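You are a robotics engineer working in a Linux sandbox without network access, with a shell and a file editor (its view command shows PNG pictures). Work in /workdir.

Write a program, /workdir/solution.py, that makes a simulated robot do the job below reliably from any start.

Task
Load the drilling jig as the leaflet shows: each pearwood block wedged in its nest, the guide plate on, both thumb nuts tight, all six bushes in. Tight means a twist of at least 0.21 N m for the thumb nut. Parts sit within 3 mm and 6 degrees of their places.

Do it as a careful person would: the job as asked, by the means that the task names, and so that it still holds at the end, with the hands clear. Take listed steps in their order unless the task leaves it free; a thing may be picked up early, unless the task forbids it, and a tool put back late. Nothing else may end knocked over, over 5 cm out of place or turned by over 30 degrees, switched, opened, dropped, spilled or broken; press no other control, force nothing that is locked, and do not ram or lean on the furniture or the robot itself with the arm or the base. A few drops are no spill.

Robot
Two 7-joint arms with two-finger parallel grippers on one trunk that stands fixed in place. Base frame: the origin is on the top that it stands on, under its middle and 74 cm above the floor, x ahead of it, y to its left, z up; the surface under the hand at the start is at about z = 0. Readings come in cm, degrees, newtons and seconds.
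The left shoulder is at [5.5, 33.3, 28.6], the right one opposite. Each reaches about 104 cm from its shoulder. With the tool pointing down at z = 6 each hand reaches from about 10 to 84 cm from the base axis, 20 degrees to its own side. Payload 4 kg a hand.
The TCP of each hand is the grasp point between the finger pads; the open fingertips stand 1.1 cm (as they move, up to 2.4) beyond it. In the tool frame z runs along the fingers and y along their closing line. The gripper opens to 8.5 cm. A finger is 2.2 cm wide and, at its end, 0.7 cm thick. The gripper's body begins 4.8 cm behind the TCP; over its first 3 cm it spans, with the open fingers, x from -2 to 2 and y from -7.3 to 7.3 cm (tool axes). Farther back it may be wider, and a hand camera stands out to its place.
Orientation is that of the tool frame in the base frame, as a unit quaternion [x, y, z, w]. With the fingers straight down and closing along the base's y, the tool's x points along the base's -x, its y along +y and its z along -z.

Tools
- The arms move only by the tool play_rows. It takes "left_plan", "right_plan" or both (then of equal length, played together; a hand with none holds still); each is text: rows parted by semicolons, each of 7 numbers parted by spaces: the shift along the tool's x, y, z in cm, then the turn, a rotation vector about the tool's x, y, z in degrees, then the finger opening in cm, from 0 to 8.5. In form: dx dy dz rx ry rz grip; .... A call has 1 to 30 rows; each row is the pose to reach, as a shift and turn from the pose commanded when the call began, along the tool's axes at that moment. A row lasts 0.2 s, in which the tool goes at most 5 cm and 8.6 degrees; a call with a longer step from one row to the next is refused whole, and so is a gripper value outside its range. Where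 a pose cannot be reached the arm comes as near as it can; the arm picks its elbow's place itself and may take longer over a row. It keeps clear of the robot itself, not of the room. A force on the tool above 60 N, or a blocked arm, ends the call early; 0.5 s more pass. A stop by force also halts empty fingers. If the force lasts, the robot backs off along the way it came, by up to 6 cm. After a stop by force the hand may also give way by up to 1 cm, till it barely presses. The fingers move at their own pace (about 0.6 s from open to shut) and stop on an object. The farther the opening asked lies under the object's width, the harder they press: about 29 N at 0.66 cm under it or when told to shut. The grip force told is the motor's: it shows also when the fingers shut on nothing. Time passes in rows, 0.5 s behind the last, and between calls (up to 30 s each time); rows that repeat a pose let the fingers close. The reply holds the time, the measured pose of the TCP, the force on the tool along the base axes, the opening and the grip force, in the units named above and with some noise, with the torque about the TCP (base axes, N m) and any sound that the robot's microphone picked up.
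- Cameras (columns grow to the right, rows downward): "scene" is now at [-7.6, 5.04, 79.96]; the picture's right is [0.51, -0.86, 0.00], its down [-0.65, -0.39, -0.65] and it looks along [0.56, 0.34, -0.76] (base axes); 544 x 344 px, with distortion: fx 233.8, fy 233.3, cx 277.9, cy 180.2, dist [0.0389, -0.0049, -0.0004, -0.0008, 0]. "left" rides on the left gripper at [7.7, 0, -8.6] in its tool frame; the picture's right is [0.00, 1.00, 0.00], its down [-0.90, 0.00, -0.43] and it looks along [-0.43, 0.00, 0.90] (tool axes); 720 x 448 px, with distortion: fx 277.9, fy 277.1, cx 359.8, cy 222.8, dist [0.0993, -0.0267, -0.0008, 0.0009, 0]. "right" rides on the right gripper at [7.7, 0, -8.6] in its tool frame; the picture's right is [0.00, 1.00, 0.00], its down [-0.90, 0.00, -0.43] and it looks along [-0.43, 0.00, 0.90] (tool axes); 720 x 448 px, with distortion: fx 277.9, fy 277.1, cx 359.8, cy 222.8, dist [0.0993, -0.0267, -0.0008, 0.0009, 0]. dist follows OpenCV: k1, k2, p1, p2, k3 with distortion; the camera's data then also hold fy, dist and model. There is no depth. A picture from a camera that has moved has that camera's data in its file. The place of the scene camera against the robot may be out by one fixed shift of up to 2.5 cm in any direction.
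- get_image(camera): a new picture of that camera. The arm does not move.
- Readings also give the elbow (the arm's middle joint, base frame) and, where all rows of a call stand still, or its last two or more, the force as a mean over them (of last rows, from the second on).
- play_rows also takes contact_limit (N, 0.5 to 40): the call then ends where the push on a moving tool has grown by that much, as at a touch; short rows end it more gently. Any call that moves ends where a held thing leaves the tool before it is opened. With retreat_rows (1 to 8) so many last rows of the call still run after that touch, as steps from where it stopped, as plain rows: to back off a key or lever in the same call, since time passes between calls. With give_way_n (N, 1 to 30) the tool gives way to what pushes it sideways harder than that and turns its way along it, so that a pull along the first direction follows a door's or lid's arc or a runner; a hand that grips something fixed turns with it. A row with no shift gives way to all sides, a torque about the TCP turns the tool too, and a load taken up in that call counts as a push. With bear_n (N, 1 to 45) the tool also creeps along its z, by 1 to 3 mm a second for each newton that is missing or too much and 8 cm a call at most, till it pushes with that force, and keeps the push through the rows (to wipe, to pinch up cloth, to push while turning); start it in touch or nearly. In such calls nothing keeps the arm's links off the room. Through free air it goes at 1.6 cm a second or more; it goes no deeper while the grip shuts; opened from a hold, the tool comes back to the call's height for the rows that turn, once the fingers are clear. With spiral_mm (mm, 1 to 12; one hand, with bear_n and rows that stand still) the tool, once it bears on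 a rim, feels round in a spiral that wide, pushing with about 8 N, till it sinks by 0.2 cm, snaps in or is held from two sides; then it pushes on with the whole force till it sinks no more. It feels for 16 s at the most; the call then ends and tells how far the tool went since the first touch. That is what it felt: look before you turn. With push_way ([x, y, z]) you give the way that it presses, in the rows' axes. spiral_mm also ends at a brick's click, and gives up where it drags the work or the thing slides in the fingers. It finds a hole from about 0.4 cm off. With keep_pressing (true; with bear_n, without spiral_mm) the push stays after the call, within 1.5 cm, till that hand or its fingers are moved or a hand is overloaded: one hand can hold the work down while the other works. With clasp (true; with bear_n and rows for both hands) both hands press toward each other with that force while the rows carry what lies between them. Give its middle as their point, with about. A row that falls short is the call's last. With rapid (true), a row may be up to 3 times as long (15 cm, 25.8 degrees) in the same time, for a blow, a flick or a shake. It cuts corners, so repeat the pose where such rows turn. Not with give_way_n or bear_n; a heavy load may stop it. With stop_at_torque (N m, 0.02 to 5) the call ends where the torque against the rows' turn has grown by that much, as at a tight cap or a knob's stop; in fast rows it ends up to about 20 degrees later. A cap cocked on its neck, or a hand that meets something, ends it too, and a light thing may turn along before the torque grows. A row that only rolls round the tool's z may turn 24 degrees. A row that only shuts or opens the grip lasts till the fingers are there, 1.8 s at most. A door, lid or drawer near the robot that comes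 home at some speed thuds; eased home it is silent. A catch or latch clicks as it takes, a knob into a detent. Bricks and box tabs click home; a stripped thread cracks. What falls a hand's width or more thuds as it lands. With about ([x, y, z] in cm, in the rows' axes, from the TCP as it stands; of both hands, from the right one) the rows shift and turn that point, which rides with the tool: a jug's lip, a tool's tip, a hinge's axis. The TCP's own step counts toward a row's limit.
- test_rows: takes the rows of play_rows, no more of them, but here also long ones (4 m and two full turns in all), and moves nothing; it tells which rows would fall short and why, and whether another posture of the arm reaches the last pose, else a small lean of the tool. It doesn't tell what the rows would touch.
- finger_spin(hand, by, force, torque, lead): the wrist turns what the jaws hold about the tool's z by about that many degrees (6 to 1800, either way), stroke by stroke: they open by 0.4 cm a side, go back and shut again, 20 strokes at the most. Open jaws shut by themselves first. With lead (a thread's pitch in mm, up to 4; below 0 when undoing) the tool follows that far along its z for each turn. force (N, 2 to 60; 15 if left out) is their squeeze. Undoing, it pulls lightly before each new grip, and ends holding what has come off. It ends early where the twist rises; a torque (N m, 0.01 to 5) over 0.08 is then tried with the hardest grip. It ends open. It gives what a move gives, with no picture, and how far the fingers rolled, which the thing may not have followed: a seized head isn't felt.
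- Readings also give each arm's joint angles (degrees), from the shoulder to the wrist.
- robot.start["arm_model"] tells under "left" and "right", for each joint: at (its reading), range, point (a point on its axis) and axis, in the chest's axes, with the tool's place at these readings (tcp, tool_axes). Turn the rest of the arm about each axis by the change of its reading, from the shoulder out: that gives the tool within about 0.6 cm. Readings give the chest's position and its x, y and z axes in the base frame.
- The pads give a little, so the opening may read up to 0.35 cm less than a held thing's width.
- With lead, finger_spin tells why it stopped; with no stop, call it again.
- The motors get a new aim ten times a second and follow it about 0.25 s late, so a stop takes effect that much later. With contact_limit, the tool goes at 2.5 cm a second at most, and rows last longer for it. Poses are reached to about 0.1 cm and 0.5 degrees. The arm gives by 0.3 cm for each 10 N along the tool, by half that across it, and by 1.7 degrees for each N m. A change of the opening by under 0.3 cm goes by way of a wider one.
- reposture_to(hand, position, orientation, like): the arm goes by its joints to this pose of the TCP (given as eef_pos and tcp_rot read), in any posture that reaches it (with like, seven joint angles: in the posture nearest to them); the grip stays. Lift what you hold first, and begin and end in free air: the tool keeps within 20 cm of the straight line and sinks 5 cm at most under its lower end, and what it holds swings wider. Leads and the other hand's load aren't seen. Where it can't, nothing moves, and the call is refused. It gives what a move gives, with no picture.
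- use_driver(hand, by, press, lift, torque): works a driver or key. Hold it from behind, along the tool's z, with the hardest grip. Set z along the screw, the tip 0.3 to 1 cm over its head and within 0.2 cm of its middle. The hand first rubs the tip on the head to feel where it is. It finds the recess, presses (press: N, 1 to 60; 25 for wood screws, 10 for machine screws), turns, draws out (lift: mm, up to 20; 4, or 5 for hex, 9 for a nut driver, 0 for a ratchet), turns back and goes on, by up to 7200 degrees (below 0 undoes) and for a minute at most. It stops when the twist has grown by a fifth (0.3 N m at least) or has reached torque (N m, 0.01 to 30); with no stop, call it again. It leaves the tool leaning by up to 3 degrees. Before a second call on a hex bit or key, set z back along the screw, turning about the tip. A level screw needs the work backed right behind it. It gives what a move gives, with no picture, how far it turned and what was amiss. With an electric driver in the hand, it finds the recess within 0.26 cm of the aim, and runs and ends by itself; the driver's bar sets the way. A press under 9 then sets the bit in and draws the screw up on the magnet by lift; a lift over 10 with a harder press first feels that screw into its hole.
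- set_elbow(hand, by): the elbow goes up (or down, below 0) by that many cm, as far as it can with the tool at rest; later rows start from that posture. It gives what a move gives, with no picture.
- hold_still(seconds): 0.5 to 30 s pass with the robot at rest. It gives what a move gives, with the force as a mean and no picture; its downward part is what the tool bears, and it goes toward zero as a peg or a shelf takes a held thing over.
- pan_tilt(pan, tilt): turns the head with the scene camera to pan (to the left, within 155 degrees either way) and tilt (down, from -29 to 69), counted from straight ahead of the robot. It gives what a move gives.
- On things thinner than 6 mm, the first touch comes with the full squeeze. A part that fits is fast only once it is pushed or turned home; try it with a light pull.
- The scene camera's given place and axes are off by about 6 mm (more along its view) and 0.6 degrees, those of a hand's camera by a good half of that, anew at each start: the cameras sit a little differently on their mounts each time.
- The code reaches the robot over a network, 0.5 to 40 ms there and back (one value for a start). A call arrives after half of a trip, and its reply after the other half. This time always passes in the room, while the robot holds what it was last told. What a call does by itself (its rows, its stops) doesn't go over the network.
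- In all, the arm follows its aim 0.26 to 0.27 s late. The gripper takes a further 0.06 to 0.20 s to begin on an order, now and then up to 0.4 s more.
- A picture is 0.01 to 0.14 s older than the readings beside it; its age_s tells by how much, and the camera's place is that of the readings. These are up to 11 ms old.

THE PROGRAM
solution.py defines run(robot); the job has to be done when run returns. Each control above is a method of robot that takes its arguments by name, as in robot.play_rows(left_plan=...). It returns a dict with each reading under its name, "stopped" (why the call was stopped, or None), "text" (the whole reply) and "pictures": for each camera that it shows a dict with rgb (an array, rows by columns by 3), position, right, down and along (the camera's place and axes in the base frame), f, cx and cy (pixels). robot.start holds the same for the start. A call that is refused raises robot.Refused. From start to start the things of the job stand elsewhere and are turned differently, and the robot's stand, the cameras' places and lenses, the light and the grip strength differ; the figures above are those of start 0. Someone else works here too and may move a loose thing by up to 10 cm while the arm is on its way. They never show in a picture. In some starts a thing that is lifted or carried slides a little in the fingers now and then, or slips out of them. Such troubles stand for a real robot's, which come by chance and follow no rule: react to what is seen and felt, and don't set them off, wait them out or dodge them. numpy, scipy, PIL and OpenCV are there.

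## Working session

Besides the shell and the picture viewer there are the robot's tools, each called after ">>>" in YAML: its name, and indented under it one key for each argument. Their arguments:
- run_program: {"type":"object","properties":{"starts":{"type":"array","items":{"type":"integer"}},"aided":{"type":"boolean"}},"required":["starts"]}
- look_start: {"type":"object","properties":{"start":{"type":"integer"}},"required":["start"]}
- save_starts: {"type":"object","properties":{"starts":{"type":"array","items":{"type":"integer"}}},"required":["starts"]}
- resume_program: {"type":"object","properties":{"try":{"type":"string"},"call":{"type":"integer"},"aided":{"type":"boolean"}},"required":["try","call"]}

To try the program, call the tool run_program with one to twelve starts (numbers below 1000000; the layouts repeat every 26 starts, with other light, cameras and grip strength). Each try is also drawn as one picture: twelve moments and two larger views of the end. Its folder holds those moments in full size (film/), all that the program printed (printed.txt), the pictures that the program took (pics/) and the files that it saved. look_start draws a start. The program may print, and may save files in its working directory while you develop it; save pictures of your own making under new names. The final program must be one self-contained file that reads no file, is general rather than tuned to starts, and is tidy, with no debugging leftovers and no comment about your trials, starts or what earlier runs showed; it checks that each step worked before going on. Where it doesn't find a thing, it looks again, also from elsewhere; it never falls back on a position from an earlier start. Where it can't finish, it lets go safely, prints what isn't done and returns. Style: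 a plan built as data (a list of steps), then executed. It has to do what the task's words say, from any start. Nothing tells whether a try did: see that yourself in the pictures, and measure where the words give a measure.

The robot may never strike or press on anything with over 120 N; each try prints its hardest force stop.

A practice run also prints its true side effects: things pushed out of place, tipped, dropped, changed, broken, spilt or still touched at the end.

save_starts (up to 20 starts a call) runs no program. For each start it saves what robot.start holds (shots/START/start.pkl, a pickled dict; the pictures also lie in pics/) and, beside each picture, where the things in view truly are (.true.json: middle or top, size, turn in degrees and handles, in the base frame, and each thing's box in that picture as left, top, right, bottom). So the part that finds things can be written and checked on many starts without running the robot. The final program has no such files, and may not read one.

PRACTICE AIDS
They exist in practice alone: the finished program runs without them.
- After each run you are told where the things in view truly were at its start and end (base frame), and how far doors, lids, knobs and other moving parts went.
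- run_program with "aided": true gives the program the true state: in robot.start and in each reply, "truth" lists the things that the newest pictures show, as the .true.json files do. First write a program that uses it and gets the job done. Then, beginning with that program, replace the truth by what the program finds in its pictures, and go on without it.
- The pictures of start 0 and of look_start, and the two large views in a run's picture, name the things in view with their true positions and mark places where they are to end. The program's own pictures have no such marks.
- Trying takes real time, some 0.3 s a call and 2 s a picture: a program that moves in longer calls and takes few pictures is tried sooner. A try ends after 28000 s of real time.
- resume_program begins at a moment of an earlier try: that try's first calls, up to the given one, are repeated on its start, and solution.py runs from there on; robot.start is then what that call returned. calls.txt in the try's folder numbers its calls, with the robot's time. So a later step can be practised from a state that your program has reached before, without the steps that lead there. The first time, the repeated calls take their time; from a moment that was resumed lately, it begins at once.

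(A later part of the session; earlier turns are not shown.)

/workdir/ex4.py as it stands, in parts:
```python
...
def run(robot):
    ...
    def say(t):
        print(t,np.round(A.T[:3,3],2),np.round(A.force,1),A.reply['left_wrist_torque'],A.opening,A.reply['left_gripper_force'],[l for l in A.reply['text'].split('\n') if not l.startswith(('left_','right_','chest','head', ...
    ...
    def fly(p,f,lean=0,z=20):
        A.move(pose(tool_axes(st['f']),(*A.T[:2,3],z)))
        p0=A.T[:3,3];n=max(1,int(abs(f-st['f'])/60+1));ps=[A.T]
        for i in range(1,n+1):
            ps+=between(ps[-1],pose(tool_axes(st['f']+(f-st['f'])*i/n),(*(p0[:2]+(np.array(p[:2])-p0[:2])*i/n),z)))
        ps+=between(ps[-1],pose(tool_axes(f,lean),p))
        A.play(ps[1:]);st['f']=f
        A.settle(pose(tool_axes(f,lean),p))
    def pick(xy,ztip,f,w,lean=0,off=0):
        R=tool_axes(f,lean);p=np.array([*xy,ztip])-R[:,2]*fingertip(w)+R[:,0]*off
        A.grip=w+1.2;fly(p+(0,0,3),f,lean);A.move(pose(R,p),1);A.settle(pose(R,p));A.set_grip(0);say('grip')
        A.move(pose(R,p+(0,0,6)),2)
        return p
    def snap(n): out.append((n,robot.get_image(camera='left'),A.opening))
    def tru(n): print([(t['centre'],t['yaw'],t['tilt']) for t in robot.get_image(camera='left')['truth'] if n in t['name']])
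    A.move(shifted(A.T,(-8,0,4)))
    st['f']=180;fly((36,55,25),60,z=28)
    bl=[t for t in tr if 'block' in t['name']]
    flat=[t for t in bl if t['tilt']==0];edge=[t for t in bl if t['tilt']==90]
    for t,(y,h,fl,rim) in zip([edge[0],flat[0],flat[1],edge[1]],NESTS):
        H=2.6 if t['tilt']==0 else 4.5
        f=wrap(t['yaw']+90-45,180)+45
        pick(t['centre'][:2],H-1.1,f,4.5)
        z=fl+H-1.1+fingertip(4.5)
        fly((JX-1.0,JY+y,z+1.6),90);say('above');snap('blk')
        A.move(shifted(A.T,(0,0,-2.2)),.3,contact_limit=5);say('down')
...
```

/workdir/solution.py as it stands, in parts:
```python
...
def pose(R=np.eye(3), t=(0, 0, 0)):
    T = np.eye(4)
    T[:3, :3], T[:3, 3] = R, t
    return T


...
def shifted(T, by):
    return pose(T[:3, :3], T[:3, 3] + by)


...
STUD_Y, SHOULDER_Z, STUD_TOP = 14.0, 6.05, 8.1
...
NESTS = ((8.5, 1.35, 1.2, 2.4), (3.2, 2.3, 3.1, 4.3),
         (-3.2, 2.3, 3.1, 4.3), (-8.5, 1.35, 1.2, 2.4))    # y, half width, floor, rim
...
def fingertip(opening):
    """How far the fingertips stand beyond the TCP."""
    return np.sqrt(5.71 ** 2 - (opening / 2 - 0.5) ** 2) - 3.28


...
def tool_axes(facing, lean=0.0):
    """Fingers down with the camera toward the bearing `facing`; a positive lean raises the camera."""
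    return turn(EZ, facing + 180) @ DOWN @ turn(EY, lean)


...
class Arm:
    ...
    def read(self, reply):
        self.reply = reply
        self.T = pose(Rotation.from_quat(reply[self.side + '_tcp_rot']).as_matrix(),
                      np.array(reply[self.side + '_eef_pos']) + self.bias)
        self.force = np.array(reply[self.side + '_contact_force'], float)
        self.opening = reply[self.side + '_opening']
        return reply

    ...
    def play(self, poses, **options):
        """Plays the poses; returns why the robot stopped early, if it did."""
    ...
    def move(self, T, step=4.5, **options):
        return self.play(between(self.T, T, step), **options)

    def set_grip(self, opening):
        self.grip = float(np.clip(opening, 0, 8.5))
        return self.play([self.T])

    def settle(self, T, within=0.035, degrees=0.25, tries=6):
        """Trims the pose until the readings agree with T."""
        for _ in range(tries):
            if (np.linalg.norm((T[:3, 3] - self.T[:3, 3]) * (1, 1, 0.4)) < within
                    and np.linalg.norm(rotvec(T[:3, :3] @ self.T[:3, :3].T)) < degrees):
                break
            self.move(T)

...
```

>>> run_program:
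  starts: [23]
  aided: true

```text
start 23: the program ran to its end; ended at 282 s after 300 calls; force stops 0; side effects: none; picture: runs/007_start23/film.png
truly, at the start (base frame, cm): pearwood block middle [10.7, 62.2, 2.3], turned 5.0 degrees; locking wedge middle [42.6, 62.7, 2.0], turned -141.0 degrees; pearwood block middle [41.8, 48.7, 1.3], turned 32.0 degrees; locking wedge middle [43.1, 77.9, 2.0], turned 138.0 degrees; pearwood block middle [37.6, 74.7, 1.3], turned -13.0 degrees; locking wedge middle [30.9, 93.9, 2.0], turned -130.0 degrees; pearwood block middle [29.5, 72.3, 2.3], turned -28.0 degrees; locking wedge middle [27.8, 76.9, 2.0], turned 166.0 degrees; guide plate middle [22.1, 46.0, 1.7], turned -90.0 degrees; small drill bush middle [17.9, 16.9, 1.1], turned -175.0 degrees; small drill bush middle [41.4, 39.1, 1.1], turned 84.0 degrees; small drill bush middle [45.3, 28.1, 1.1], turned -64.0 degrees; small drill bush middle [17.0, 30.5, 1.1], turned 47.0 degrees; large drill bush middle [45.7, 23.2, 1.1], turned -166.0 degrees; large drill bush middle [41.2, 33.5, 1.1], turned 163.0 degrees; thumb nut middle [25.4, 21.1, 2.6], turned -111.0 degrees
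truly, at the end (base frame, cm): pearwood block middle [33.1, 54.5, 3.5], turned 38.0 degrees; locking wedge middle [30.2, 54.6, 3.2], turned 90.0 degrees; pearwood block middle [33.1, 49.2, 4.4], turned 0.0 degrees; locking wedge middle [30.3, 49.2, 5.1], turned 90.0 degrees; locking wedge middle [30.3, 42.8, 5.1], turned -90.0 degrees; pearwood block middle [33.6, 37.4, 4.7], turned 90.0 degrees; locking wedge middle [30.4, 37.6, 3.2], turned 90.0 degrees; guide plate middle [22.1, 46.0, 1.7], turned -90.0 degrees; small drill bush middle [17.9, 16.9, 1.1], turned -175.0 degrees; small drill bush middle [41.4, 39.1, 1.1], turned 84.0 degrees; small drill bush middle [45.3, 28.1, 1.1], turned -64.0 degrees; small drill bush middle [17.0, 30.5, 1.1], turned 47.0 degrees; large drill bush middle [45.7, 23.2, 1.1], turned -166.0 degrees; large drill bush middle [41.2, 33.5, 1.1], turned 163.0 degrees; thumb nut middle [25.4, 21.1, 2.6], turned -111.0 degrees; thumb nut middle [37.3, 21.6, 2.6], turned -88.0 degrees
 9.5 ] [ 1.2 -0.1 -0.7] [-0.02, -0.05, -0.04] 2.4 32.1 []
down [29.59 49.2   9.2 ] [1.8 1.2 0.4] [0.07, -0.13, -0.02] 2.4 31.6 []
down [29.64 49.25  9.  ] [3.4 0.8 1.8] [0.05, -0.18, -0.06] 2.4 31.7 []
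down [29.66 49.19  8.65] [2.3 0.5 0.8] [-0.01, -0.1, 0.0] 2.4 31.1 []
down [29.63 49.2   8.52] [3.3 0.4 5.4] [0.0, -0.14, -0.04] 2.4 31.8 []
down [29.62 49.2   8.51] [ 3.5 -0.2 13.5] [0.03, -0.17, -0.04] 2.4 31.6 []
down [29.63 49.21  8.5 ] [-0.1 -2.4 21.6] [0.0, -0.12, 0.0] 2.4 31.9 []
down [29.61 49.21  8.46] [-0.1 -0.8 26.2] [-0.03, -0.18, 0.0] 2.4 31.8 []
[([30.2, 54.6, 3.2], 90.0, 0), ([30.3, 49.2, 5.1], 90.0, 0), ([30.9, 93.9, 2.0], -130.0, 0), ([27.8, 76.9, 2.0], 166.0, 0)]
grip [30.42 94.28  5.24] [-0.4 -0.1  0.9] [0.02, -0.01, -0.01] 2.4 31.8 []
above [29.6  42.81 10.12] [0.5 0.3 0.5] [-0.01, 0.01, -0.03] 2.4 31.7 []
down [29.55 42.8   9.72] [1.6 0.5 0.5] [0.0, -0.02, 0.01] 2.4 32.0 []
down [29.57 42.69  9.46] [ 0.2 -0.5 -0.5] [-0.01, 0.03, -0.01] 2.4 32.0 []
down [29.59 42.7   9.11] [ 0.4 -0.3  0.2] [-0.01, -0.01, -0.01] 2.4 31.8 []
down [29.59 42.71  8.81] [ 0.3 -0.1 -0.8] [-0.02, 0.02, -0.03] 2.4 31.5 []
down [29.53 42.74  8.58] [1.5 1.  0. ] [0.03, -0.04, 0.02] 2.4 31.4 []
down [29.52 42.75  8.34] [-0.1  0.4  2.6] [-0.02, 0.02, -0.01] 2.4 31.4 []
down [29.51 42.74  8.33] [-0.8  0.8 11.6] [-0.07, -0.03, 0.0] 2.4 32.0 []
down [29.53 42.76  8.31] [-2.5  0.  20.4] [-0.02, 0.03, 0.01] 2.4 32.3 []
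[([30.2, 54.6, 3.2], 90.0, 0), ([30.3, 49.2, 5.1], 90.0, 0), ([30.3, 42.8, 5.1], -90.0, 0), ([27.8, 76.9, 2.0], 166.0, 0)]
grip [27.64 76.28  5.49] [-0.6  0.3  1.1] [-0.04, -0.02, 0.01] 2.41 31.6 []
above [29.6  37.53  8.08] [-1.1 -0.3 -0.6] [-0.03, -0.02, -0.01] 2.41 31.6 []
down [29.65 37.53  7.88] [-0.4 -0.3  0.6] [0.01, 0.04, 0.01] 2.41 31.4 []
down [29.64 37.54  7.61] [-1.1 -0.4  0.3] [0.01, 0.01, 0.0] 2.41 31.5 []
down [29.71 37.54  7.19] [-0.4  0.1  0.2] [-0.02, 0.02, 0.01] 2.41 31.7 []
down [29.71 37.52  6.83] [ 0.5  0.1 -0.3] [-0.01, 0.0, -0.02] 2.41 32.0 []
down [29.71 37.53  6.67] [ 0.  -0.3  2.7] [-0.04, -0.02, -0.02] 2.41 31.7 []
down [29.71 37.54  6.65] [-1.2 -0.4 11.5] [-0.11, 0.03, 0.0] 2.41 32.0 []
down [29.8  37.56  6.63] [-2.3  2.  20.4] [-0.01, -0.02, 0.02] 2.41 31.9 []
down [29.89 37.53  6.6 ] [-2.3  2.2 25.3] [0.03, -0.04, 0.01] 2.41 31.9 []
down [30.08 37.51  6.36] [ 1.8  1.8 25. ] [0.08, -0.16, -0.02] 2.41 31.7 []
[([30.2, 54.6, 3.2], 90.0, 0), ([30.3, 49.2, 5.1], 90.0, 0), ([30.3, 42.8, 5.1], -90.0, 0), ([30.4, 37.6, 3.2], 90.0, 0)]
```

```bash
cd /workdir; head -42 runs/007_start23/printed.txt | cut -c1-330; python3 -c "
import pickle,cv2,numpy as np
o=pickle.load(open('runs/007_start23/out.pkl','rb'))
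ims=[r['pictures']['left']['rgb'][...,::-1][60:420,180:540] for n,r,g in o]
cv2.imwrite('v/a.png',np.vstack([np.hstack(ims[i:i+4]) for i in (0,4,8)]))"
```

```text
grip [10.65 62.19  5.55] [ 0.1 -0.6  0.4] [0.0, -0.04, -0.01] 4.49 31.3 []
above [32.67 54.51  8.33] [-0.5  0.3 -1.6] [-0.03, -0.03, -0.03] 4.49 31.7 []
down [32.77 54.54  6.75] [0.1 0.8 0.4] [-0.01, 0.01, -0.02] 4.49 31.6 ["stopped in row 8 (left hand): the force on the tool changed by as much as was asked; the commanded pose now lies on the row's line, as far along as the tool got"]
side [33.04 54.52  6.88] [-0.8  0.2 -0.6] [0.04, 0.05, -0.01] 4.49 31.8 ["stopped in row 8 (left hand): the force on the tool changed by as much as was asked; the commanded pose now lies on the row's line, as far along as the tool got"]
[([33.0, 54.5, 3.5], 141.0, 90), ([41.8, 48.7, 1.3], 32.0, 0), ([29.5, 72.3, 2.3], -28.0, 90)]
grip [41.81 48.72  3.65] [-0.5 -0.6  0.7] [0.02, -0.02, 0.0] 4.46 31.5 []
above [32.62 49.21  8.41] [ 0.1 -1.2 -0.3] [0.03, 0.0, 0.02] 4.46 31.6 []
down [32.54 49.17  6.74] [ 0.3 -0.1  0.7] [-0.09, 0.01, 0.01] 4.46 31.8 ["stopped in row 8 (left hand): the force on the tool changed by as much as was asked; the commanded pose now lies on the row's line, as far along as the tool got"]
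side [33.01 49.21  6.78] [-1.8 -0.9 -0.2] [-0.01, 0.05, 0.02] 4.46 31.7 ["stopped in row 7 (left hand): the force on the tool changed by as much as was asked; the commanded pose now lies on the row's line, as far along as the tool got"]
[([33.0, 54.5, 3.5], 141.0, 90), ([33.0, 49.2, 4.4], 0.0, 0), ([29.5, 72.3, 2.3], -28.0, 90)]
grip [37.64 74.69  3.6 ] [ 0.   0.3 -0.4] [0.03, 0.01, -0.01] 0.0 26.4 []
above [32.7  42.86  8.38] [ 0.1  0.  -0.3] [-0.01, 0.02, 0.03] 0.0 25.9 []
down [32.74 42.79  6.11] [-0.1  0.1  0.1] [0.02, -0.06, 0.02] 0.0 26.1 []
side [33.63 42.63  6.17] [ 0.1 -0.1  0.6] [0.0, 0.02, -0.01] 0.0 25.7 []
[([33.0, 54.5, 3.5], 141.0, 90), ([33.0, 49.2, 4.4], 0.0, 0), ([29.5, 72.3, 2.3], -28.0, 90)]
grip [29.54 72.34  5.58] [ 0.2 -0.2  0.5] [0.01, -0.01, -0.01] 2.63 32.0 []
above [32.84 37.51  8.38] [ 0.6 -0.5 -0.5] [-0.03, -0.02, 0.03] 2.63 31.6 []
down [32.8  37.42  7.99] [-0.4 -0.1  0.6] [0.0, 0.02, -0.01] 2.63 31.5 ["stopped in row 3 (left hand): the force on the tool changed by as much as was asked; the commanded pose now lies on the row's line, as far along as the tool got"]
side [33.56 37.51  8.  ] [ 0.1  0.6 -1.9] [0.0, 0.0, 0.01] 2.63 32.1 []
[([33.0, 54.5, 3.5], 141.0, 90), ([33.0, 49.2, 4.4], 0.0, 0), ([33.6, 37.4, 4.7], 90.0, 90)]
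grip [43.   62.23  5.41] [-0.6  0.2  0.7] [-0.01, 0.04, 0.03] 2.45 31.8 []
above [29.59 54.5   8.23] [ 0.4 -0.1  0.6] [0.0, 0.0, 0.01] 2.45 31.4 []
down [29.59 54.51  7.96] [ 0.3  0.  -0.1] [-0.03, 0.01, 0.0] 2.45 31.5 []
down [29.54 54.46  7.59] [-0.1  0.8  0.1] [0.03, -0.02, -0.02] 2.45 31.9 []
down [29.56 54.46  7.3 ] [-0.4 -0.3  0.4] [0.0, -0.02, 0.02] 2.45 32.0 []
down [29.62 54.53  7.01] [-0.6 -0.3  0.3] [0.01, 0.02, 0.02] 2.45 31.7 []
down [29.63 54.48  6.69] [ 3.  -0.9 -0.3] [-0.01, -0.06, 0.0] 2.45 31.7 []
down [29.63 54.56  6.6 ] [ 1.5 -0.1  5. ] [0.09, -0.1, -0.01] 2.45 32.1 []
down [29.63 54.56  6.59] [ 1.  -0.3 12.5] [0.05, -0.1, 0.0] 2.45 32.3 []
down [29.64 54.58  6.58] [-1.8 -2.8 20.2] [-0.03, -0.06, -0.04] 2.45 31.8 []
[([30.2, 54.6, 3.2], 90.0, 0), ([30.9, 93.9, 2.0], -130.0, 0), ([27.8, 76.9, 2.0], 166.0, 0)]
grip [42.65 77.43  5.45] [-0.6  0.4  1.9] [0.07, 0.02, -0.03] 2.4 32.2 []
above [29.47 49.17 10.1 ] [-0.7 -0.3  0.7] [0.01, -0.01, 0.0] 2.4 32.1 []
down [29.57 49.23  9.82] [0.1 0.  0.2] [0.02, 0.0, 0.04] 2.4 31.7 []
down [29.51 49.17  9.5 ] [ 1.2 -0.1 -0.7] [-0.02, -0.05, -0.04] 2.4 32.1 []
down [29.59 49.2   9.2 ] [1.8 1.2 0.4] [0.07, -0.13, -0.02] 2.4 31.6 []
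down [29.64 49.25  9.  ] [3.4 0.8 1.8] [0.05, -0.18, -0.06] 2.4 31.7 []
down [29.66 49.19  8.65] [2.3 0.5 0.8] [-0.01, -0.1, 0.0] 2.4 31.1 []
down [29.63 49.2   8.52] [3.3 0.4 5.4] [0.0, -0.14, -0.04] 2.4 31.8 []
down [29.62 49.2   8.51] [ 3.5 -0.2 13.5] [0.03, -0.17, -0.04] 2.4 31.6 []
down [29.63 49.21  8.5 ] [-0.1 -2.4 21.6] [0.0, -0.12, 0.0] 2.4 31.9 []
down [29.61 49.21  8.46] [-0.1 -0.8 26.2] [-0.03, -0.18, 0.0] 2.4 31.8 []
```

View /workdir/v/a.png

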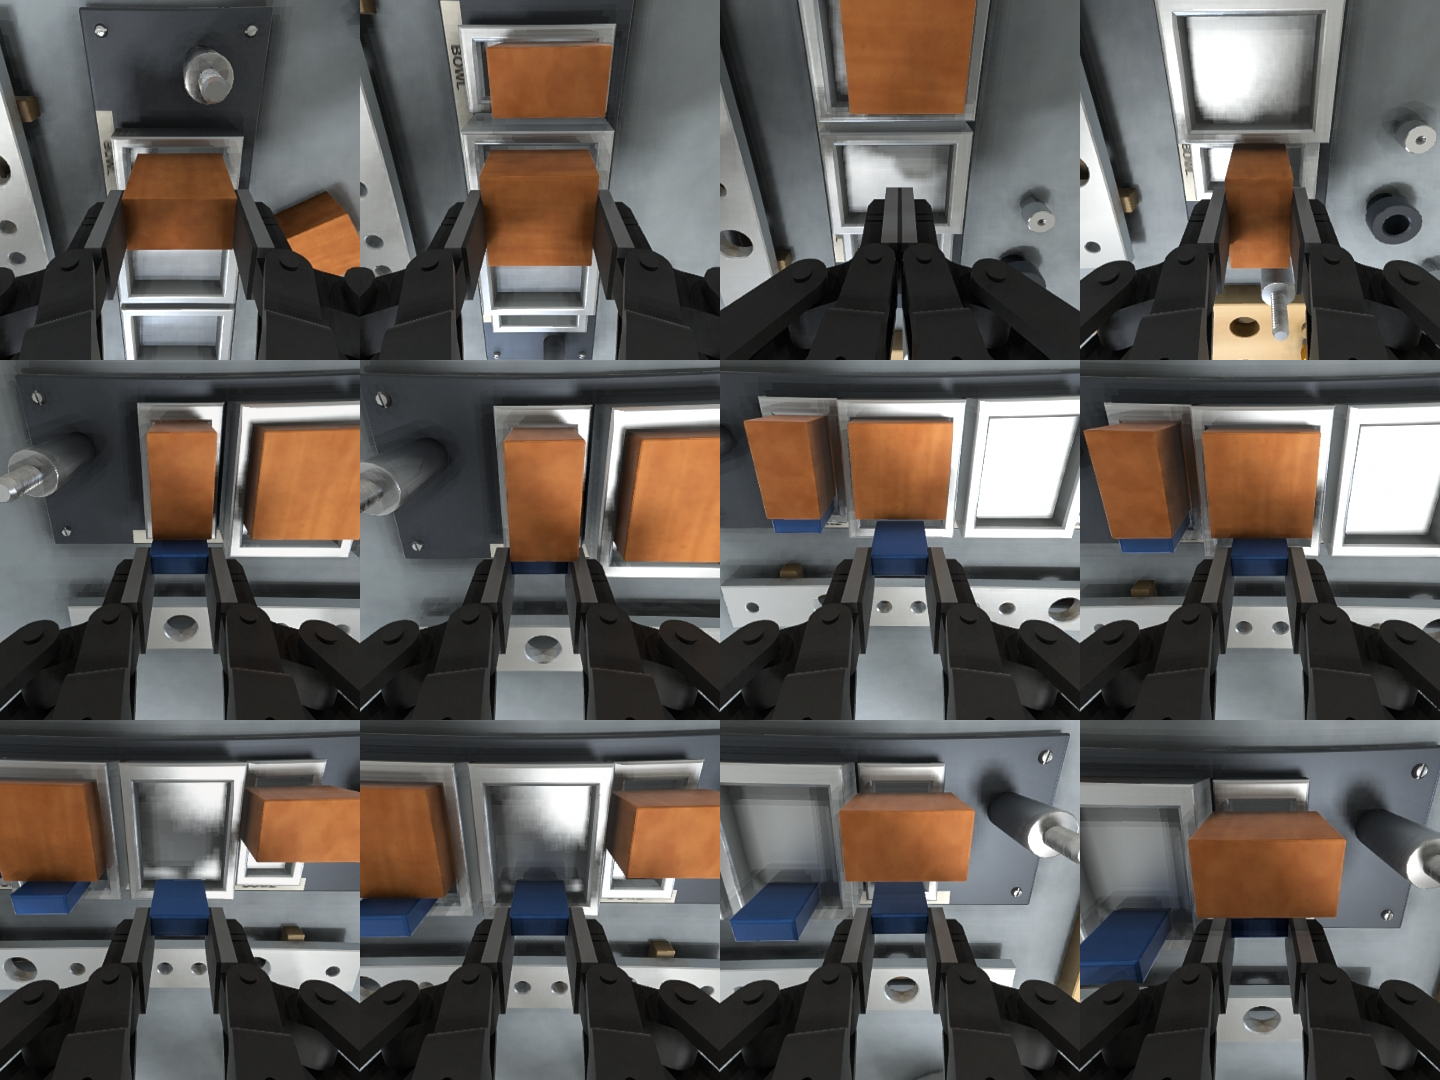

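```bash
cd /workdir; python3 - <<'E'
s=open('ex4.py').read()
s=s[:s.index("    bl=[t for")]+'''
    def now(n,xy):
        l=[t for t in robot.get_image(camera='left')['truth'] if n in t['name']]
        return min(l,key=lambda t:np.hypot(t['centre'][0]-xy[0],t['centre'][1]-xy[1]))
    def pull(n):
        T=A.T.copy()
        for i in range(n):
            A.move(shifted(A.T,(0,0,.12)),.3);say('  pull')
    y,h,fl,rim=NESTS[1]
    pick((41.8,48.7),1.5,122,4.5)
    fly((JX-1.0,JY+y,fl+1.5+fingertip(4.5)+1.6),90)
    A.move(shifted(A.T,(0,0,-2.2)),.3,contact_limit=5);say('down')
    A.move(shifted(A.T,(0,0,.05)));A.move(shifted(A.T,(.8,0,0)),.1,contact_limit=4);say('side')
    A.set_grip(5.5);A.move(shifted(A.T,(0,0,5)))
    pick((42.6,62.7),3.0,129,2.4,off=-.3);z=fl+3+fingertip(2.4)
    fly((JX-3.46-.3,JY+y,z+6),0);A.move(shifted(A.T,(0,0,-4.4)));A.settle(pose(tool_axes(0),(JX-3.46-.3,JY+y,z+1.6)))
    A.move(shifted(A.T,(0,0,-2.2)),.3,contact_limit=3);say('down');pull(3)
    for F in (8,15,25):
        A.play([A.T]*5,bear_n=F);say('bear %d'%F);pull(8)
    A.play([A.T]*5,bear_n=20);say('bear')
    A.set_grip(3.2);A.move(shifted(A.T,(0,0,5)));tru('wedge');tru('block')
    # plate
    pick((22.1,JY),1.35,90,3.8,lean=-15);snap('plate');tru('plate')
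    A.move(shifted(A.T,(0,0,4)));R=tool_axes(90,-15)
    p=np.array([JX,JY,SHOULDER_Z+.15])-R[:,2]*fingertip(3.8)
    A.move(pose(R,p+(0,0,4.5)),2);A.settle(pose(R,p+(0,0,2.4)),degrees=.12);say('above');snap('plate2');tru('plate')
    for i in range(10):
        A.move(shifted(A.T,(0,0,-.3)),.3);say('down')
        if A.force[2]>8:break
    A.set_grip(5);A.move(shifted(A.T,(0,0,6)));tru('plate');snap('plate3')
    # nut
    fly((37.3,21.6,12),-90);t=now('nut',(37.3,21.6));print(t)
    pick(t['centre'][:2],t['foot_top_z'][1]-.9,-90,2.7);snap('nut')
    z=STUD_TOP+.6+fingertip(2.7)
    fly((JX,JY-14,z+.5),-90);say('above');snap('nut2')
    A.move(shifted(A.T,(0,0,-1.5)),.3,contact_limit=3);say('touch');tru('nut')
    A.play([A.T]*3,bear_n=6,spiral_mm=3);say('spiral');tru('nut')
    for i in range(4):
        A.read(robot.finger_spin(hand='left',by=720,force=20,torque=.3,lead=1.25));say('spin');print([k for k in A.reply if not k.startswith(('left','right'))]);tru('nut');A.grip=A.opening
        if i and abs(z0-A.T[2,3])<.03:break
        z0=A.T[2,3]
    snap('nut3');A.set_grip(4);A.move(shifted(A.T,(0,0,5)))
    for n,xy,w,y in (('small',(41.4,39.1),1.6,1.95),('large',(45.7,23.2),3,-8.5),('small',(45.3,28.1),1.6,4.45)):
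        fly((*xy,12),-90);t=now(n,xy)
        pick(t['centre'][:2],2.2-.9,-90,w)
        z=SHOULDER_Z+1+1.3+fingertip(w)
        fly((JX,JY+y+(.2 if y>4 else 0),z+.5),-90);say('above');snap(n)
        A.move(shifted(A.T,(0,0,-1.7)),.3,contact_limit=3);say('touch');tru(n)
        A.play([A.T]*3,bear_n=8,spiral_mm=3);say('spiral');tru(n);pull(3)
        A.play([A.T]*5,bear_n=15);say('bear');pull(6);A.play([A.T]*5,bear_n=10);say('bear')
        A.set_grip(w+.8);A.move(shifted(A.T,(0,0,5)));tru(n);snap(n+'2')
    pickle.dump(out,open('out.pkl','wb'))
'''
open('ex5.py','w').write(s)
E
cat src/[a-z]_*.py ex5.py > solution.py
```

```text
(no output)
```

>>> run_program:
  starts: [23]
  aided: true

```text
start 23: the program ran to its end; ended at 505 s after 352 calls; force stops 0; side effects: none; picture: runs/008_start23/film.png
truly, at the start (base frame, cm): pearwood block middle [10.7, 62.2, 2.3], turned 5.0 degrees; locking wedge middle [42.6, 62.7, 2.0], turned -141.0 degrees; pearwood block middle [41.8, 48.7, 1.3], turned 32.0 degrees; locking wedge middle [43.1, 77.9, 2.0], turned 138.0 degrees; pearwood block middle [37.6, 74.7, 1.3], turned -13.0 degrees; locking wedge middle [30.9, 93.9, 2.0], turned -130.0 degrees; pearwood block middle [29.5, 72.3, 2.3], turned -28.0 degrees; locking wedge middle [27.8, 76.9, 2.0], turned 166.0 degrees; guide plate middle [22.1, 46.0, 1.7], turned -90.0 degrees; small drill bush middle [17.9, 16.9, 1.1], turned -175.0 degrees; small drill bush middle [41.4, 39.1, 1.1], turned 84.0 degrees; small drill bush middle [45.3, 28.1, 1.1], turned -64.0 degrees; small drill bush middle [17.0, 30.5, 1.1], turned 47.0 degrees; large drill bush middle [45.7, 23.2, 1.1], turned -166.0 degrees; large drill bush middle [41.2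, 33.5, 1.1], turned 163.0 degrees; thumb nut middle [25.4, 21.1, 2.6], turned -111.0 degrees
truly, at the end (base frame, cm): pearwood block middle [10.7, 62.2, 2.3], turned 5.0 degrees; locking wedge middle [30.4, 49.3, 5.1], turned 90.0 degrees; pearwood block middle [33.5, 49.6, 5.6], turned 0.0 degrees; locking wedge middle [43.1, 77.9, 2.0], turned 138.0 degrees; pearwood block middle [37.6, 74.7, 1.3], turned -13.0 degrees; pearwood block middle [29.5, 72.3, 2.3], turned -28.0 degrees; locking wedge middle [27.8, 76.9, 2.0], turned 166.0 degrees; guide plate middle [33.8, 46.0, 7.3], turned -90.0 degrees; small drill bush middle [17.9, 16.9, 1.1], turned -175.0 degrees; small drill bush middle [33.7, 47.9, 8.0], turned 75.0 degrees; small drill bush middle [33.8, 50.4, 8.0], turned -73.0 degrees; small drill bush middle [17.0, 30.5, 1.1], turned 47.0 degrees; large drill bush middle [33.7, 37.4, 7.3], turned -162.0 degrees; large drill bush middle [41.2, 33.5, 1.1], turned 163.0 degrees; thumb nut middle [25.4, 21.1, 2.6], turned -111.0 degrees; thumb nut middle [33.8, 32.0, 7.8], turned 97.0 degrees
14.1] [-0.02, -0.01, -0.05] 2.84 32.1 []
  pull [33.68 37.48  9.91] [-1.5 -2.3  9. ] [0.02, 0.01, 0.0] 2.84 32.3 []
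  pull [33.68 37.49  9.91] [ 0.  -1.9  6. ] [-0.01, -0.05, -0.02] 2.84 31.9 []
  pull [33.68 37.49  9.91] [-1.2 -1.1  2.8] [0.0, -0.07, 0.0] 2.84 31.2 []
  pull [33.68 37.46  9.96] [ 0.1  0.7 -0.4] [-0.01, 0.02, 0.04] 2.84 31.7 []
  pull [33.69 37.46  9.98] [ 0.   0.5 -1. ] [0.0, -0.02, -0.01] 2.84 31.7 []
  pull [33.69 37.47 10.07] [-0.6  1.3 -1.2] [-0.02, 0.0, -0.03] 2.84 31.9 []
bear [33.72 37.51  9.89] [-2.1 -0.4  9.9] [-0.08, 0.01, 0.0] 2.84 31.7 []
[([33.8, 37.5, 7.3], -162.0, 3), ([41.2, 33.5, 1.1], 163.0, 0)]
grip [45.36 28.2   3.82] [0.1 0.1 0.5] [0.02, 0.06, 0.0] 1.58 31.6 []
above [33.75 50.68 11.36] [0.4 2.9 0.3] [0.1, -0.01, 0.0] 1.54 31.6 []
touch [33.75 50.64 11.38] [-0.6  3.5  1. ] [0.1, 0.02, 0.0] 1.54 32.4 ["stopped in row 2 (left hand): the force on the tool changed by as much as was asked; the commanded pose now lies on the row's line, as far along as the tool got"]
[([17.9, 16.9, 1.1], -175.0, 0), ([33.7, 47.9, 8.0], 78.0, 2), ([33.8, 50.4, 8.9], -70.0, 5), ([17.0, 30.5, 1.1], 47.0, 0)]
spiral [33.7  50.41 10.47] [-0.5  1.   1.3] [0.08, -0.03, 0.0] 1.54 32.4 ['the left tool went since the first touch: [-0.06, -0.18, -0.06]', 'stopped in row 3 (left hand): it sank and bears again, or is held from two sides; the commanded pose is now the measured one']
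[([17.9, 16.9, 1.1], -175.0, 0), ([33.7, 47.9, 8.0], 77.0, 1), ([33.7, 50.3, 8.0], -73.0, 5), ([17.0, 30.5, 1.1], 47.0, 0)]
  pull [33.74 50.41 10.52] [-3.   2.8 -0.4] [0.06, 0.07, -0.01] 1.54 31.5 []
  pull [33.73 50.4  10.63] [-2.   1.2 -0.1] [0.07, 0.07, -0.03] 1.54 31.0 []
  pull [33.75 50.38 10.68] [-1.8  2.  -0.8] [0.03, 0.09, -0.02] 1.54 32.2 []
bear [33.76 50.4  10.46] [-3.4 -1.  13.9] [-0.03, 0.04, -0.02] 1.54 31.7 []
  pull [33.76 50.4  10.46] [-3.3 -0.7 13.4] [-0.05, 0.04, -0.03] 1.54 31.7 []
  pull [33.77 50.41 10.46] [-3.4 -1.1  8.5] [-0.03, 0.03, -0.05] 1.54 31.9 []
  pull [33.76 50.41 10.47] [-2.6 -0.9  5.9] [-0.02, 0.06, 0.0] 1.54 32.2 []
  pull [33.78 50.41 10.47] [-3.9  0.6  3.7] [-0.01, 0.08, 0.0] 1.54 31.2 []
  pull [33.79 50.41 10.48] [-2.7  0.7 -0.5] [0.07, 0.07, -0.01] 1.54 31.4 []
  pull [33.79 50.4  10.58] [-3.   1.4 -0.9] [0.06, 0.06, -0.03] 1.54 32.3 []
bear [33.8  50.41 10.47] [-3.3  1.1  8.7] [0.04, 0.08, -0.01] 1.54 31.9 []
[([17.9, 16.9, 1.1], -175.0, 0), ([33.7, 47.9, 8.0], 75.0, 2), ([33.8, 50.4, 8.0], -73.0, 2), ([17.0, 30.5, 1.1], 47.0, 0)]
```

```bash
cd /workdir; cat $(ls -d runs/* | tail -1)/printed.txt | sed 's/the commanded pose now lies.*got//; s/the force on the tool changed by as much as was asked/TOUCH/' | cut -c1-520
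```

```text
grip [41.79 48.69  3.76] [-1.1  0.   0.1] [-0.02, 0.0, -0.01] 4.5 31.5 []
down [32.71 49.33  8.04] [0.2 0.4 0.6] [0.03, 0.01, 0.01] 4.5 31.7 ["stopped in row 3 (left hand): TOUCH; "]
side [33.45 49.38  8.2 ] [-0.1  0.  -0.5] [0.02, 0.03, 0.01] 4.5 31.7 []
grip [42.84 62.39  5.38] [-0.2  0.3  0.5] [0.0, 0.04, -0.03] 2.39 31.9 []
down [30.03 49.23  8.49] [ 0.2 -0.8  0.4] [0.0, 0.0, 0.0] 2.39 31.5 ["stopped in row 8 (left hand): TOUCH; "]
  pull [30.04 49.22  8.59] [-0.2 -0.5  0.3] [0.01, -0.01, -0.02] 2.39 32.1 []
  pull [30.02 49.2   8.71] [ 0.9 -0.8 -1.6] [0.01, -0.01, 0.0] 2.39 31.6 []
  pull [29.99 49.21  8.82] [ 0.1 -0.1  0.9] [0.05, 0.02, 0.01] 2.39 31.6 []
bear 8 [30.01 49.22  8.48] [-0.7 -1.2  8.9] [0.05, 0.01, 0.02] 2.39 32.0 []
  pull [30.03 49.24  8.48] [-1.1 -0.2  6. ] [0.05, 0.01, 0.0] 2.39 31.5 []
  pull [30.03 49.24  8.49] [0.5 0.3 1.1] [0.01, 0.01, -0.01] 2.39 32.0 []
  pull [30.04 49.24  8.58] [-0.3 -0.2 -1.1] [0.0, -0.02, 0.01] 2.39 32.1 []
  pull [29.97 49.3   8.7 ] [ 0.6 -1.4 -0.3] [0.0, 0.01, -0.05] 2.39 31.6 []
  pull [29.97 49.3   8.81] [0.6 0.1 0.3] [0.0, 0.01, 0.0] 2.39 32.5 []
  pull [30.05 49.25  8.9 ] [ 0.2 -0.4 -0.1] [0.03, -0.01, 0.03] 2.39 31.4 []
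  pull [30.01 49.23  8.99] [-0.9  0.8 -0.2] [0.03, -0.01, 0.01] 2.39 31.8 []
  pull [29.99 49.22  9.14] [-0.8  0.1  0. ] [0.01, 0.0, 0.03] 2.39 31.5 []
bear 15 [30.03 49.23  8.48] [ 0.  -1.6 13.8] [-0.02, -0.02, -0.02] 2.39 31.8 []
  pull [30.03 49.24  8.48] [-0.5 -0.8 10.7] [0.02, -0.06, -0.02] 2.39 31.4 []
  pull [30.03 49.26  8.48] [ 0.7 -1.   8.2] [0.02, -0.07, -0.06] 2.39 32.0 []
  pull [30.03 49.25  8.48] [-0.1  0.6  8.8] [0.1, -0.01, 0.01] 2.39 32.0 []
  pull [30.02 49.27  8.49] [ 1.5 -0.2  5.8] [0.02, -0.1, -0.05] 2.39 31.6 []
  pull [29.93 49.18  8.48] [-0.2 -0.4  0.2] [0.04, -0.04, 0.01] 2.39 31.8 []
  pull [29.86 49.27  8.58] [-0.5 -0.1 -0.4] [-0.01, 0.05, 0.0] 2.39 31.9 []
  pull [29.85 49.28  8.81] [-0.8 -0.1  1.4] [-0.01, 0.0, 0.04] 2.39 31.8 []
  pull [29.96 49.21  8.89] [ 0.7  0.2 -0.5] [-0.05, 0.0, 0.0] 2.39 31.5 []
bear 25 [30.05 49.23  8.43] [-1.7 -3.  23.7] [-0.08, -0.07, -0.01] 2.39 32.3 []
  pull [30.08 49.23  8.43] [-2.7 -0.7 21.7] [-0.03, 0.0, 0.03] 2.39 31.9 []
  pull [30.09 49.25  8.43] [-0.5 -2.  15.4] [-0.02, -0.04, 0.01] 2.39 31.8 []
  pull [30.09 49.26  8.43] [-0.3 -2.2 13.8] [-0.03, -0.06, 0.0] 2.39 31.9 []
  pull [30.05 49.33  8.44] [ 1.2 -1.6  7.5] [-0.05, -0.13, -0.03] 2.39 31.5 []
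  pull [30.04 49.35  8.44] [ 0.9 -1.9  8.6] [-0.03, -0.12, -0.01] 2.39 32.1 []
  pull [30.03 49.36  8.44] [ 1.3 -1.4  6.1] [-0.02, -0.06, 0.01] 2.39 32.0 []
  pull [29.89 49.21  8.47] [-0.7 -0.2  0.4] [0.03, -0.01, 0.02] 2.39 31.7 []
  pull [29.95 49.17  8.54] [-0.5  0.1 -0.4] [0.02, 0.0, 0.02] 2.39 32.4 []
bear [30.03 49.22  8.43] [-0.6 -2.7 18.1] [-0.07, -0.02, -0.01] 2.39 31.5 []
[([30.4, 49.3, 5.1], 90.0, 0), ([30.9, 93.9, 2.0], -130.0, 0), ([27.8, 76.9, 2.0], 166.0, 0)]
[([10.7, 62.2, 2.3], 5.0, 90), ([33.5, 49.4, 5.6], 0.0, 0), ([37.6, 74.7, 1.3], -13.0, 0), ([29.5, 72.3, 2.3], -28.0, 90)]
grip [22.13 46.65  3.5 ] [-0.3  1.1  0.5] [-0.19, 0.07, -0.05] 3.78 32.5 []
[([22.0, 45.9, 7.7], -90.0, 0)]
above [33.67 46.55 10.86] [ 0.5  0.1 -2.1] [0.05, -0.01, 0.0] 3.78 31.9 []
[([33.7, 46.0, 9.1], -90.0, 0)]
down [33.58 46.64 10.48] [ 0.1  0.3 -3. ] [0.03, 0.03, 0.01] 3.78 32.0 []
down [33.64 46.62 10.32] [ 2.  -0.3 -1.2] [-0.09, -0.03, -0.01] 3.78 31.8 []
down [33.68 46.6   9.96] [ 1.5 -1.7 -1.1] [-0.08, -0.03, 0.01] 3.78 32.2 []
down [33.68 46.62  9.67] [ 1.4 -2.3 -2.5] [0.08, -0.01, 0.04] 3.78 32.0 []
down [33.68 46.63  9.4 ] [ 2.8 -1.6 -2.1] [0.02, -0.04, 0.02] 3.78 31.5 []
down [33.66 46.59  9.17] [ 2.8 -1.5  0.1] [0.01, -0.04, -0.03] 3.78 32.1 []
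down [33.66 46.59  9.16] [ 1.9 -2.6  6.5] [0.08, 0.0, -0.02] 3.78 31.6 []
down [33.67 46.59  9.12] [ 0.5 -4.  11. ] [0.05, -0.15, -0.02] 3.78 32.2 []
[([33.7, 46.0, 7.3], -90.0, 4)]
{'name': 'thumb nut', 'centre': [37.3, 21.6, 2.6], 'size': [2.8, 2.8, 1.5], 'yaw': -88.0, 'tilt': 0, 'foot_top_z': [1.8, 3.3]}
grip [37.4  21.61  4.83] [-0.6  0.2  0.3] [0.0, -0.04, 0.02] 2.81 31.6 []
above [33.79 31.93 11.55] [ 0.6  0.4 -0.1] [0.01, -0.01, -0.01] 2.81 32.3 []
touch [33.71 31.93 10.96] [ 0.  -0.1  0.4] [-0.01, -0.05, 0.01] 2.81 32.1 ["stopped in row 4 (left hand): TOUCH; "]
[([25.4, 21.1, 2.6], -111.0, 0), ([33.7, 32.0, 8.7], -87.0, 0)]
spiral [33.71 32.   10.78] [ 0.3 -0.7  0.4] [-0.02, -0.01, 0.02] 2.81 31.6 ['the left tool went since the first touch: [-0.03, 0.1, 0.0]', 'stopped in row 3 (left hand): it sank and bears again, or is held from two sides; the commanded pose is now the measured one']
[([25.4, 21.1, 2.6], -111.0, 0), ([33.7, 32.0, 8.5], -88.0, 1)]
spin [33.7  31.92 10.56] [ 0.8 -0.4 -0.7] [0.0, 0.01, -0.01] 4.22 0.1 ['fingers rolled: 720.0', 'strokes: 6']
['stopped', 'text', 'clock', 'chest position', 'chest axes', 'head pan, tilt', 'fingers rolled', 'strokes', 'truth', 'pictures']
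[([25.4, 21.1, 2.6], -111.0, 0), ([33.8, 32.0, 8.3], -85.0, 0)]
spin [33.68 31.93 10.41] [-0.2  0.3 -0.2] [0.0, 0.02, -0.01] 4.28 0.0 ['fingers rolled: 720.0', 'strokes: 6']
['stopped', 'text', 'clock', 'chest position', 'chest axes', 'head pan, tilt', 'fingers rolled', 'strokes', 'truth', 'pictures']
[([25.4, 21.1, 2.6], -111.0, 0), ([33.8, 32.0, 8.0], -79.0, 0)]
spin [33.66 31.94 10.31] [0.3 0.6 0.1] [0.03, -0.02, -0.03] 4.12 0.1 ['fingers rolled: 532.0', 'strokes: 6', 'stopped: the twist at the wrist rose to the torque asked for']
['stopped', 'text', 'clock', 'chest position', 'chest axes', 'head pan, tilt', 'fingers rolled', 'strokes', 'truth', 'pictures']
[([25.4, 21.1, 2.6], -111.0, 0), ([33.8, 32.0, 7.8], 100.0, 0)]
spin [33.68 31.94 10.31] [ 0.6  0.7 -1.3] [0.01, -0.01, 0.01] 3.91 0.1 ['fingers rolled: 1.0', 'strokes: 2', 'stopped: the twist at the wrist rose to the torque asked for']
['stopped', 'text', 'clock', 'chest position', 'chest axes', 'head pan, tilt', 'fingers rolled', 'strokes', 'truth', 'pictures']
[([25.4, 21.1, 2.6], -111.0, 0), ([33.8, 32.0, 7.8], 96.0, 0)]
grip [41.49 39.12  3.74] [0.9 0.4 0.3] [0.04, 0.01, -0.01] 1.6 32.0 []
above [33.75 47.89 11.29] [ 0.6 -2.5 10.7] [-0.02, 0.01, 0.01] 1.59 31.5 []
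touch [33.72 47.91 11.29] [-0.5  0.2  0.4] [0.02, 0.02, -0.02] 1.59 31.4 ["stopped in row 2 (left hand): TOUCH; "]
[([17.9, 16.9, 1.1], -175.0, 0), ([33.8, 47.9, 8.9], 82.0, 11), ([45.3, 28.1, 1.1], -64.0, 0), ([17.0, 30.5, 1.1], 47.0, 0)]
spiral [33.76 47.78 10.36] [-0.6  0.2  0.2] [-0.04, 0.0, -0.02] 1.59 31.6 ['the left tool went since the first touch: [-0.01, -0.1, -0.91]', 'stopped in row 3 (left hand): it sank and bears again, or is held from two sides; the commanded pose is now the measured one']
[([17.9, 16.9, 1.1], -175.0, 0), ([33.8, 47.8, 8.0], 80.0, 10), ([45.3, 28.1, 1.1], -64.0, 0), ([17.0, 30.5, 1.1], 47.0, 0)]
  pull [33.74 47.78 10.41] [-0.2  1.5 -1.6] [-0.06, 0.01, 0.01] 1.59 31.9 []
  pull [33.73 47.77 10.59] [-0.1 -0.5 -1.6] [0.01, -0.01, 0.02] 1.59 32.0 []
  pull [33.77 47.76 10.71] [-1.5 -1.9 -0.7] [-0.09, 0.02, 0.01] 1.59 32.1 []
bear [33.76 47.8  10.33] [-2.8 -2.8 14.3] [-0.03, 0.01, 0.02] 1.59 32.1 []
  pull [33.77 47.8  10.33] [-4.5 -0.8 10.8] [0.01, 0.03, -0.02] 1.59 32.0 []
  pull [33.77 47.8  10.33] [-2.5 -0.4  8. ] [0.03, 0.0, -0.04] 1.59 32.1 []
  pull [33.77 47.8  10.34] [-3.4  0.4  5.4] [0.02, 0.03, -0.03] 1.59 31.5 []
  pull [33.76 47.81 10.35] [-0.7  0.4  0.2] [-0.01, -0.01, 0.02] 1.59 32.3 []
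  pull [33.76 47.8  10.41] [-1.7  0.3 -0.6] [-0.06, 0.02, -0.03] 1.59 31.7 []
  pull [33.77 47.78 10.44] [-1.7  2.6 -2.1] [0.0, 0.05, -0.02] 1.59 32.0 []
bear [33.78 47.77 10.35] [-2.1 -2.   8.2] [0.01, 0.0, 0.0] 1.59 31.5 []
[([17.9, 16.9, 1.1], -175.0, 0), ([33.7, 47.9, 8.0], 77.0, 2), ([45.3, 28.1, 1.1], -64.0, 0), ([17.0, 30.5, 1.1], 47.0, 0)]
grip [45.7  23.21  3.73] [ 0.4 -0.2  0.4] [0.01, -0.02, 0.03] 2.84 32.0 []
above [33.66 37.48 11.16] [ 0.5  0.4 -0.1] [0.03, 0.03, 0.01] 2.84 31.7 []
touch [33.75 37.54 10.02] [-0.9 -0.8  0.6] [0.01, 0.01, 0.02] 2.84 31.7 ["stopped in row 6 (left hand): TOUCH; "]
[([33.8, 37.5, 7.4], -163.0, 1), ([41.2, 33.5, 1.1], 163.0, 0)]
spiral [33.73 37.43  9.96] [-0.3  0.2  0.8] [0.04, 0.01, -0.03] 2.84 31.9 ['the left tool went since the first touch: [-0.02, -0.07, -0.04]', 'stopped in row 3 (left hand): it sank and bears again, or is held from two sides; the commanded pose is now the measured one']
[([33.7, 37.4, 7.4], -162.0, 4), ([41.2, 33.5, 1.1], 163.0, 0)]
  pull [33.71 37.45 10.04] [-0.3  1.1  0. ] [-0.03, -0.03, -0.03] 2.84 31.8 []
  pull [33.73 37.45 10.11] [-0.3  0.3 -0.2] [0.01, -0.03, 0.04] 2.84 32.1 []
  pull [33.67 37.42 10.32] [ 0.   1.7 -0.1] [0.02, 0.0, 0.02] 2.84 31.5 []
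bear [33.68 37.48  9.91] [-3.3 -0.3 14.1] [-0.02, -0.01, -0.05] 2.84 32.1 []
  pull [33.68 37.48  9.91] [-1.5 -2.3  9. ] [0.02, 0.01, 0.0] 2.84 32.3 []
  pull [33.68 37.49  9.91] [ 0.  -1.9  6. ] [-0.01, -0.05, -0.02] 2.84 31.9 []
  pull [33.68 37.49  9.91] [-1.2 -1.1  2.8] [0.0, -0.07, 0.0] 2.84 31.2 []
  pull [33.68 37.46  9.96] [ 0.1  0.7 -0.4] [-0.01, 0.02, 0.04] 2.84 31.7 []
  pull [33.69 37.46  9.98] [ 0.   0.5 -1. ] [0.0, -0.02, -0.01] 2.84 31.7 []
  pull [33.69 37.47 10.07] [-0.6  1.3 -1.2] [-0.02, 0.0, -0.03] 2.84 31.9 []
bear [33.72 37.51  9.89] [-2.1 -0.4  9.9] [-0.08, 0.01, 0.0] 2.84 31.7 []
[([33.8, 37.5, 7.3], -162.0, 3), ([41.2, 33.5, 1.1], 163.0, 0)]
grip [45.36 28.2   3.82] [0.1 0.1 0.5] [0.02, 0.06, 0.0] 1.58 31.6 []
above [33.75 50.68 11.36] [0.4 2.9 0.3] [0.1, -0.01, 0.0] 1.54 31.6 []
touch [33.75 50.64 11.38] [-0.6  3.5  1. ] [0.1, 0.02, 0.0] 1.54 32.4 ["stopped in row 2 (left hand): TOUCH; "]
[([17.9, 16.9, 1.1], -175.0, 0), ([33.7, 47.9, 8.0], 78.0, 2), ([33.8, 50.4, 8.9], -70.0, 5), ([17.0, 30.5, 1.1], 47.0, 0)]
spiral [33.7  50.41 10.47] [-0.5  1.   1.3] [0.08, -0.03, 0.0] 1.54 32.4 ['the left tool went since the first touch: [-0.06, -0.18, -0.06]', 'stopped in row 3 (left hand): it sank and bears again, or is held from two sides; the commanded pose is now the measured one']
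[([17.9, 16.9, 1.1], -175.0, 0), ([33.7, 47.9, 8.0], 77.0, 1), ([33.7, 50.3, 8.0], -73.0, 5), ([17.0, 30.5, 1.1], 47.0, 0)]
  pull [33.74 50.41 10.52] [-3.   2.8 -0.4] [0.06, 0.07, -0.01] 1.54 31.5 []
  pull [33.73 50.4  10.63] [-2.   1.2 -0.1] [0.07, 0.07, -0.03] 1.54 31.0 []
  pull [33.75 50.38 10.68] [-1.8  2.  -0.8] [0.03, 0.09, -0.02] 1.54 32.2 []
bear [33.76 50.4  10.46] [-3.4 -1.  13.9] [-0.03, 0.04, -0.02] 1.54 31.7 []
  pull [33.76 50.4  10.46] [-3.3 -0.7 13.4] [-0.05, 0.04, -0.03] 1.54 31.7 []
  pull [33.77 50.41 10.46] [-3.4 -1.1  8.5] [-0.03, 0.03, -0.05] 1.54 31.9 []
  pull [33.76 50.41 10.47] [-2.6 -0.9  5.9] [-0.02, 0.06, 0.0] 1.54 32.2 []
  pull [33.78 50.41 10.47] [-3.9  0.6  3.7] [-0.01, 0.08, 0.0] 1.54 31.2 []
  pull [33.79 50.41 10.48] [-2.7  0.7 -0.5] [0.07, 0.07, -0.01] 1.54 31.4 []
  pull [33.79 50.4  10.58] [-3.   1.4 -0.9] [0.06, 0.06, -0.03] 1.54 32.3 []
bear [33.8  50.41 10.47] [-3.3  1.1  8.7] [0.04, 0.08, -0.01] 1.54 31.9 []
[([17.9, 16.9, 1.1], -175.0, 0), ([33.7, 47.9, 8.0], 75.0, 2), ([33.8, 50.4, 8.0], -73.0, 2), ([17.0, 30.5, 1.1], 47.0, 0)]
```

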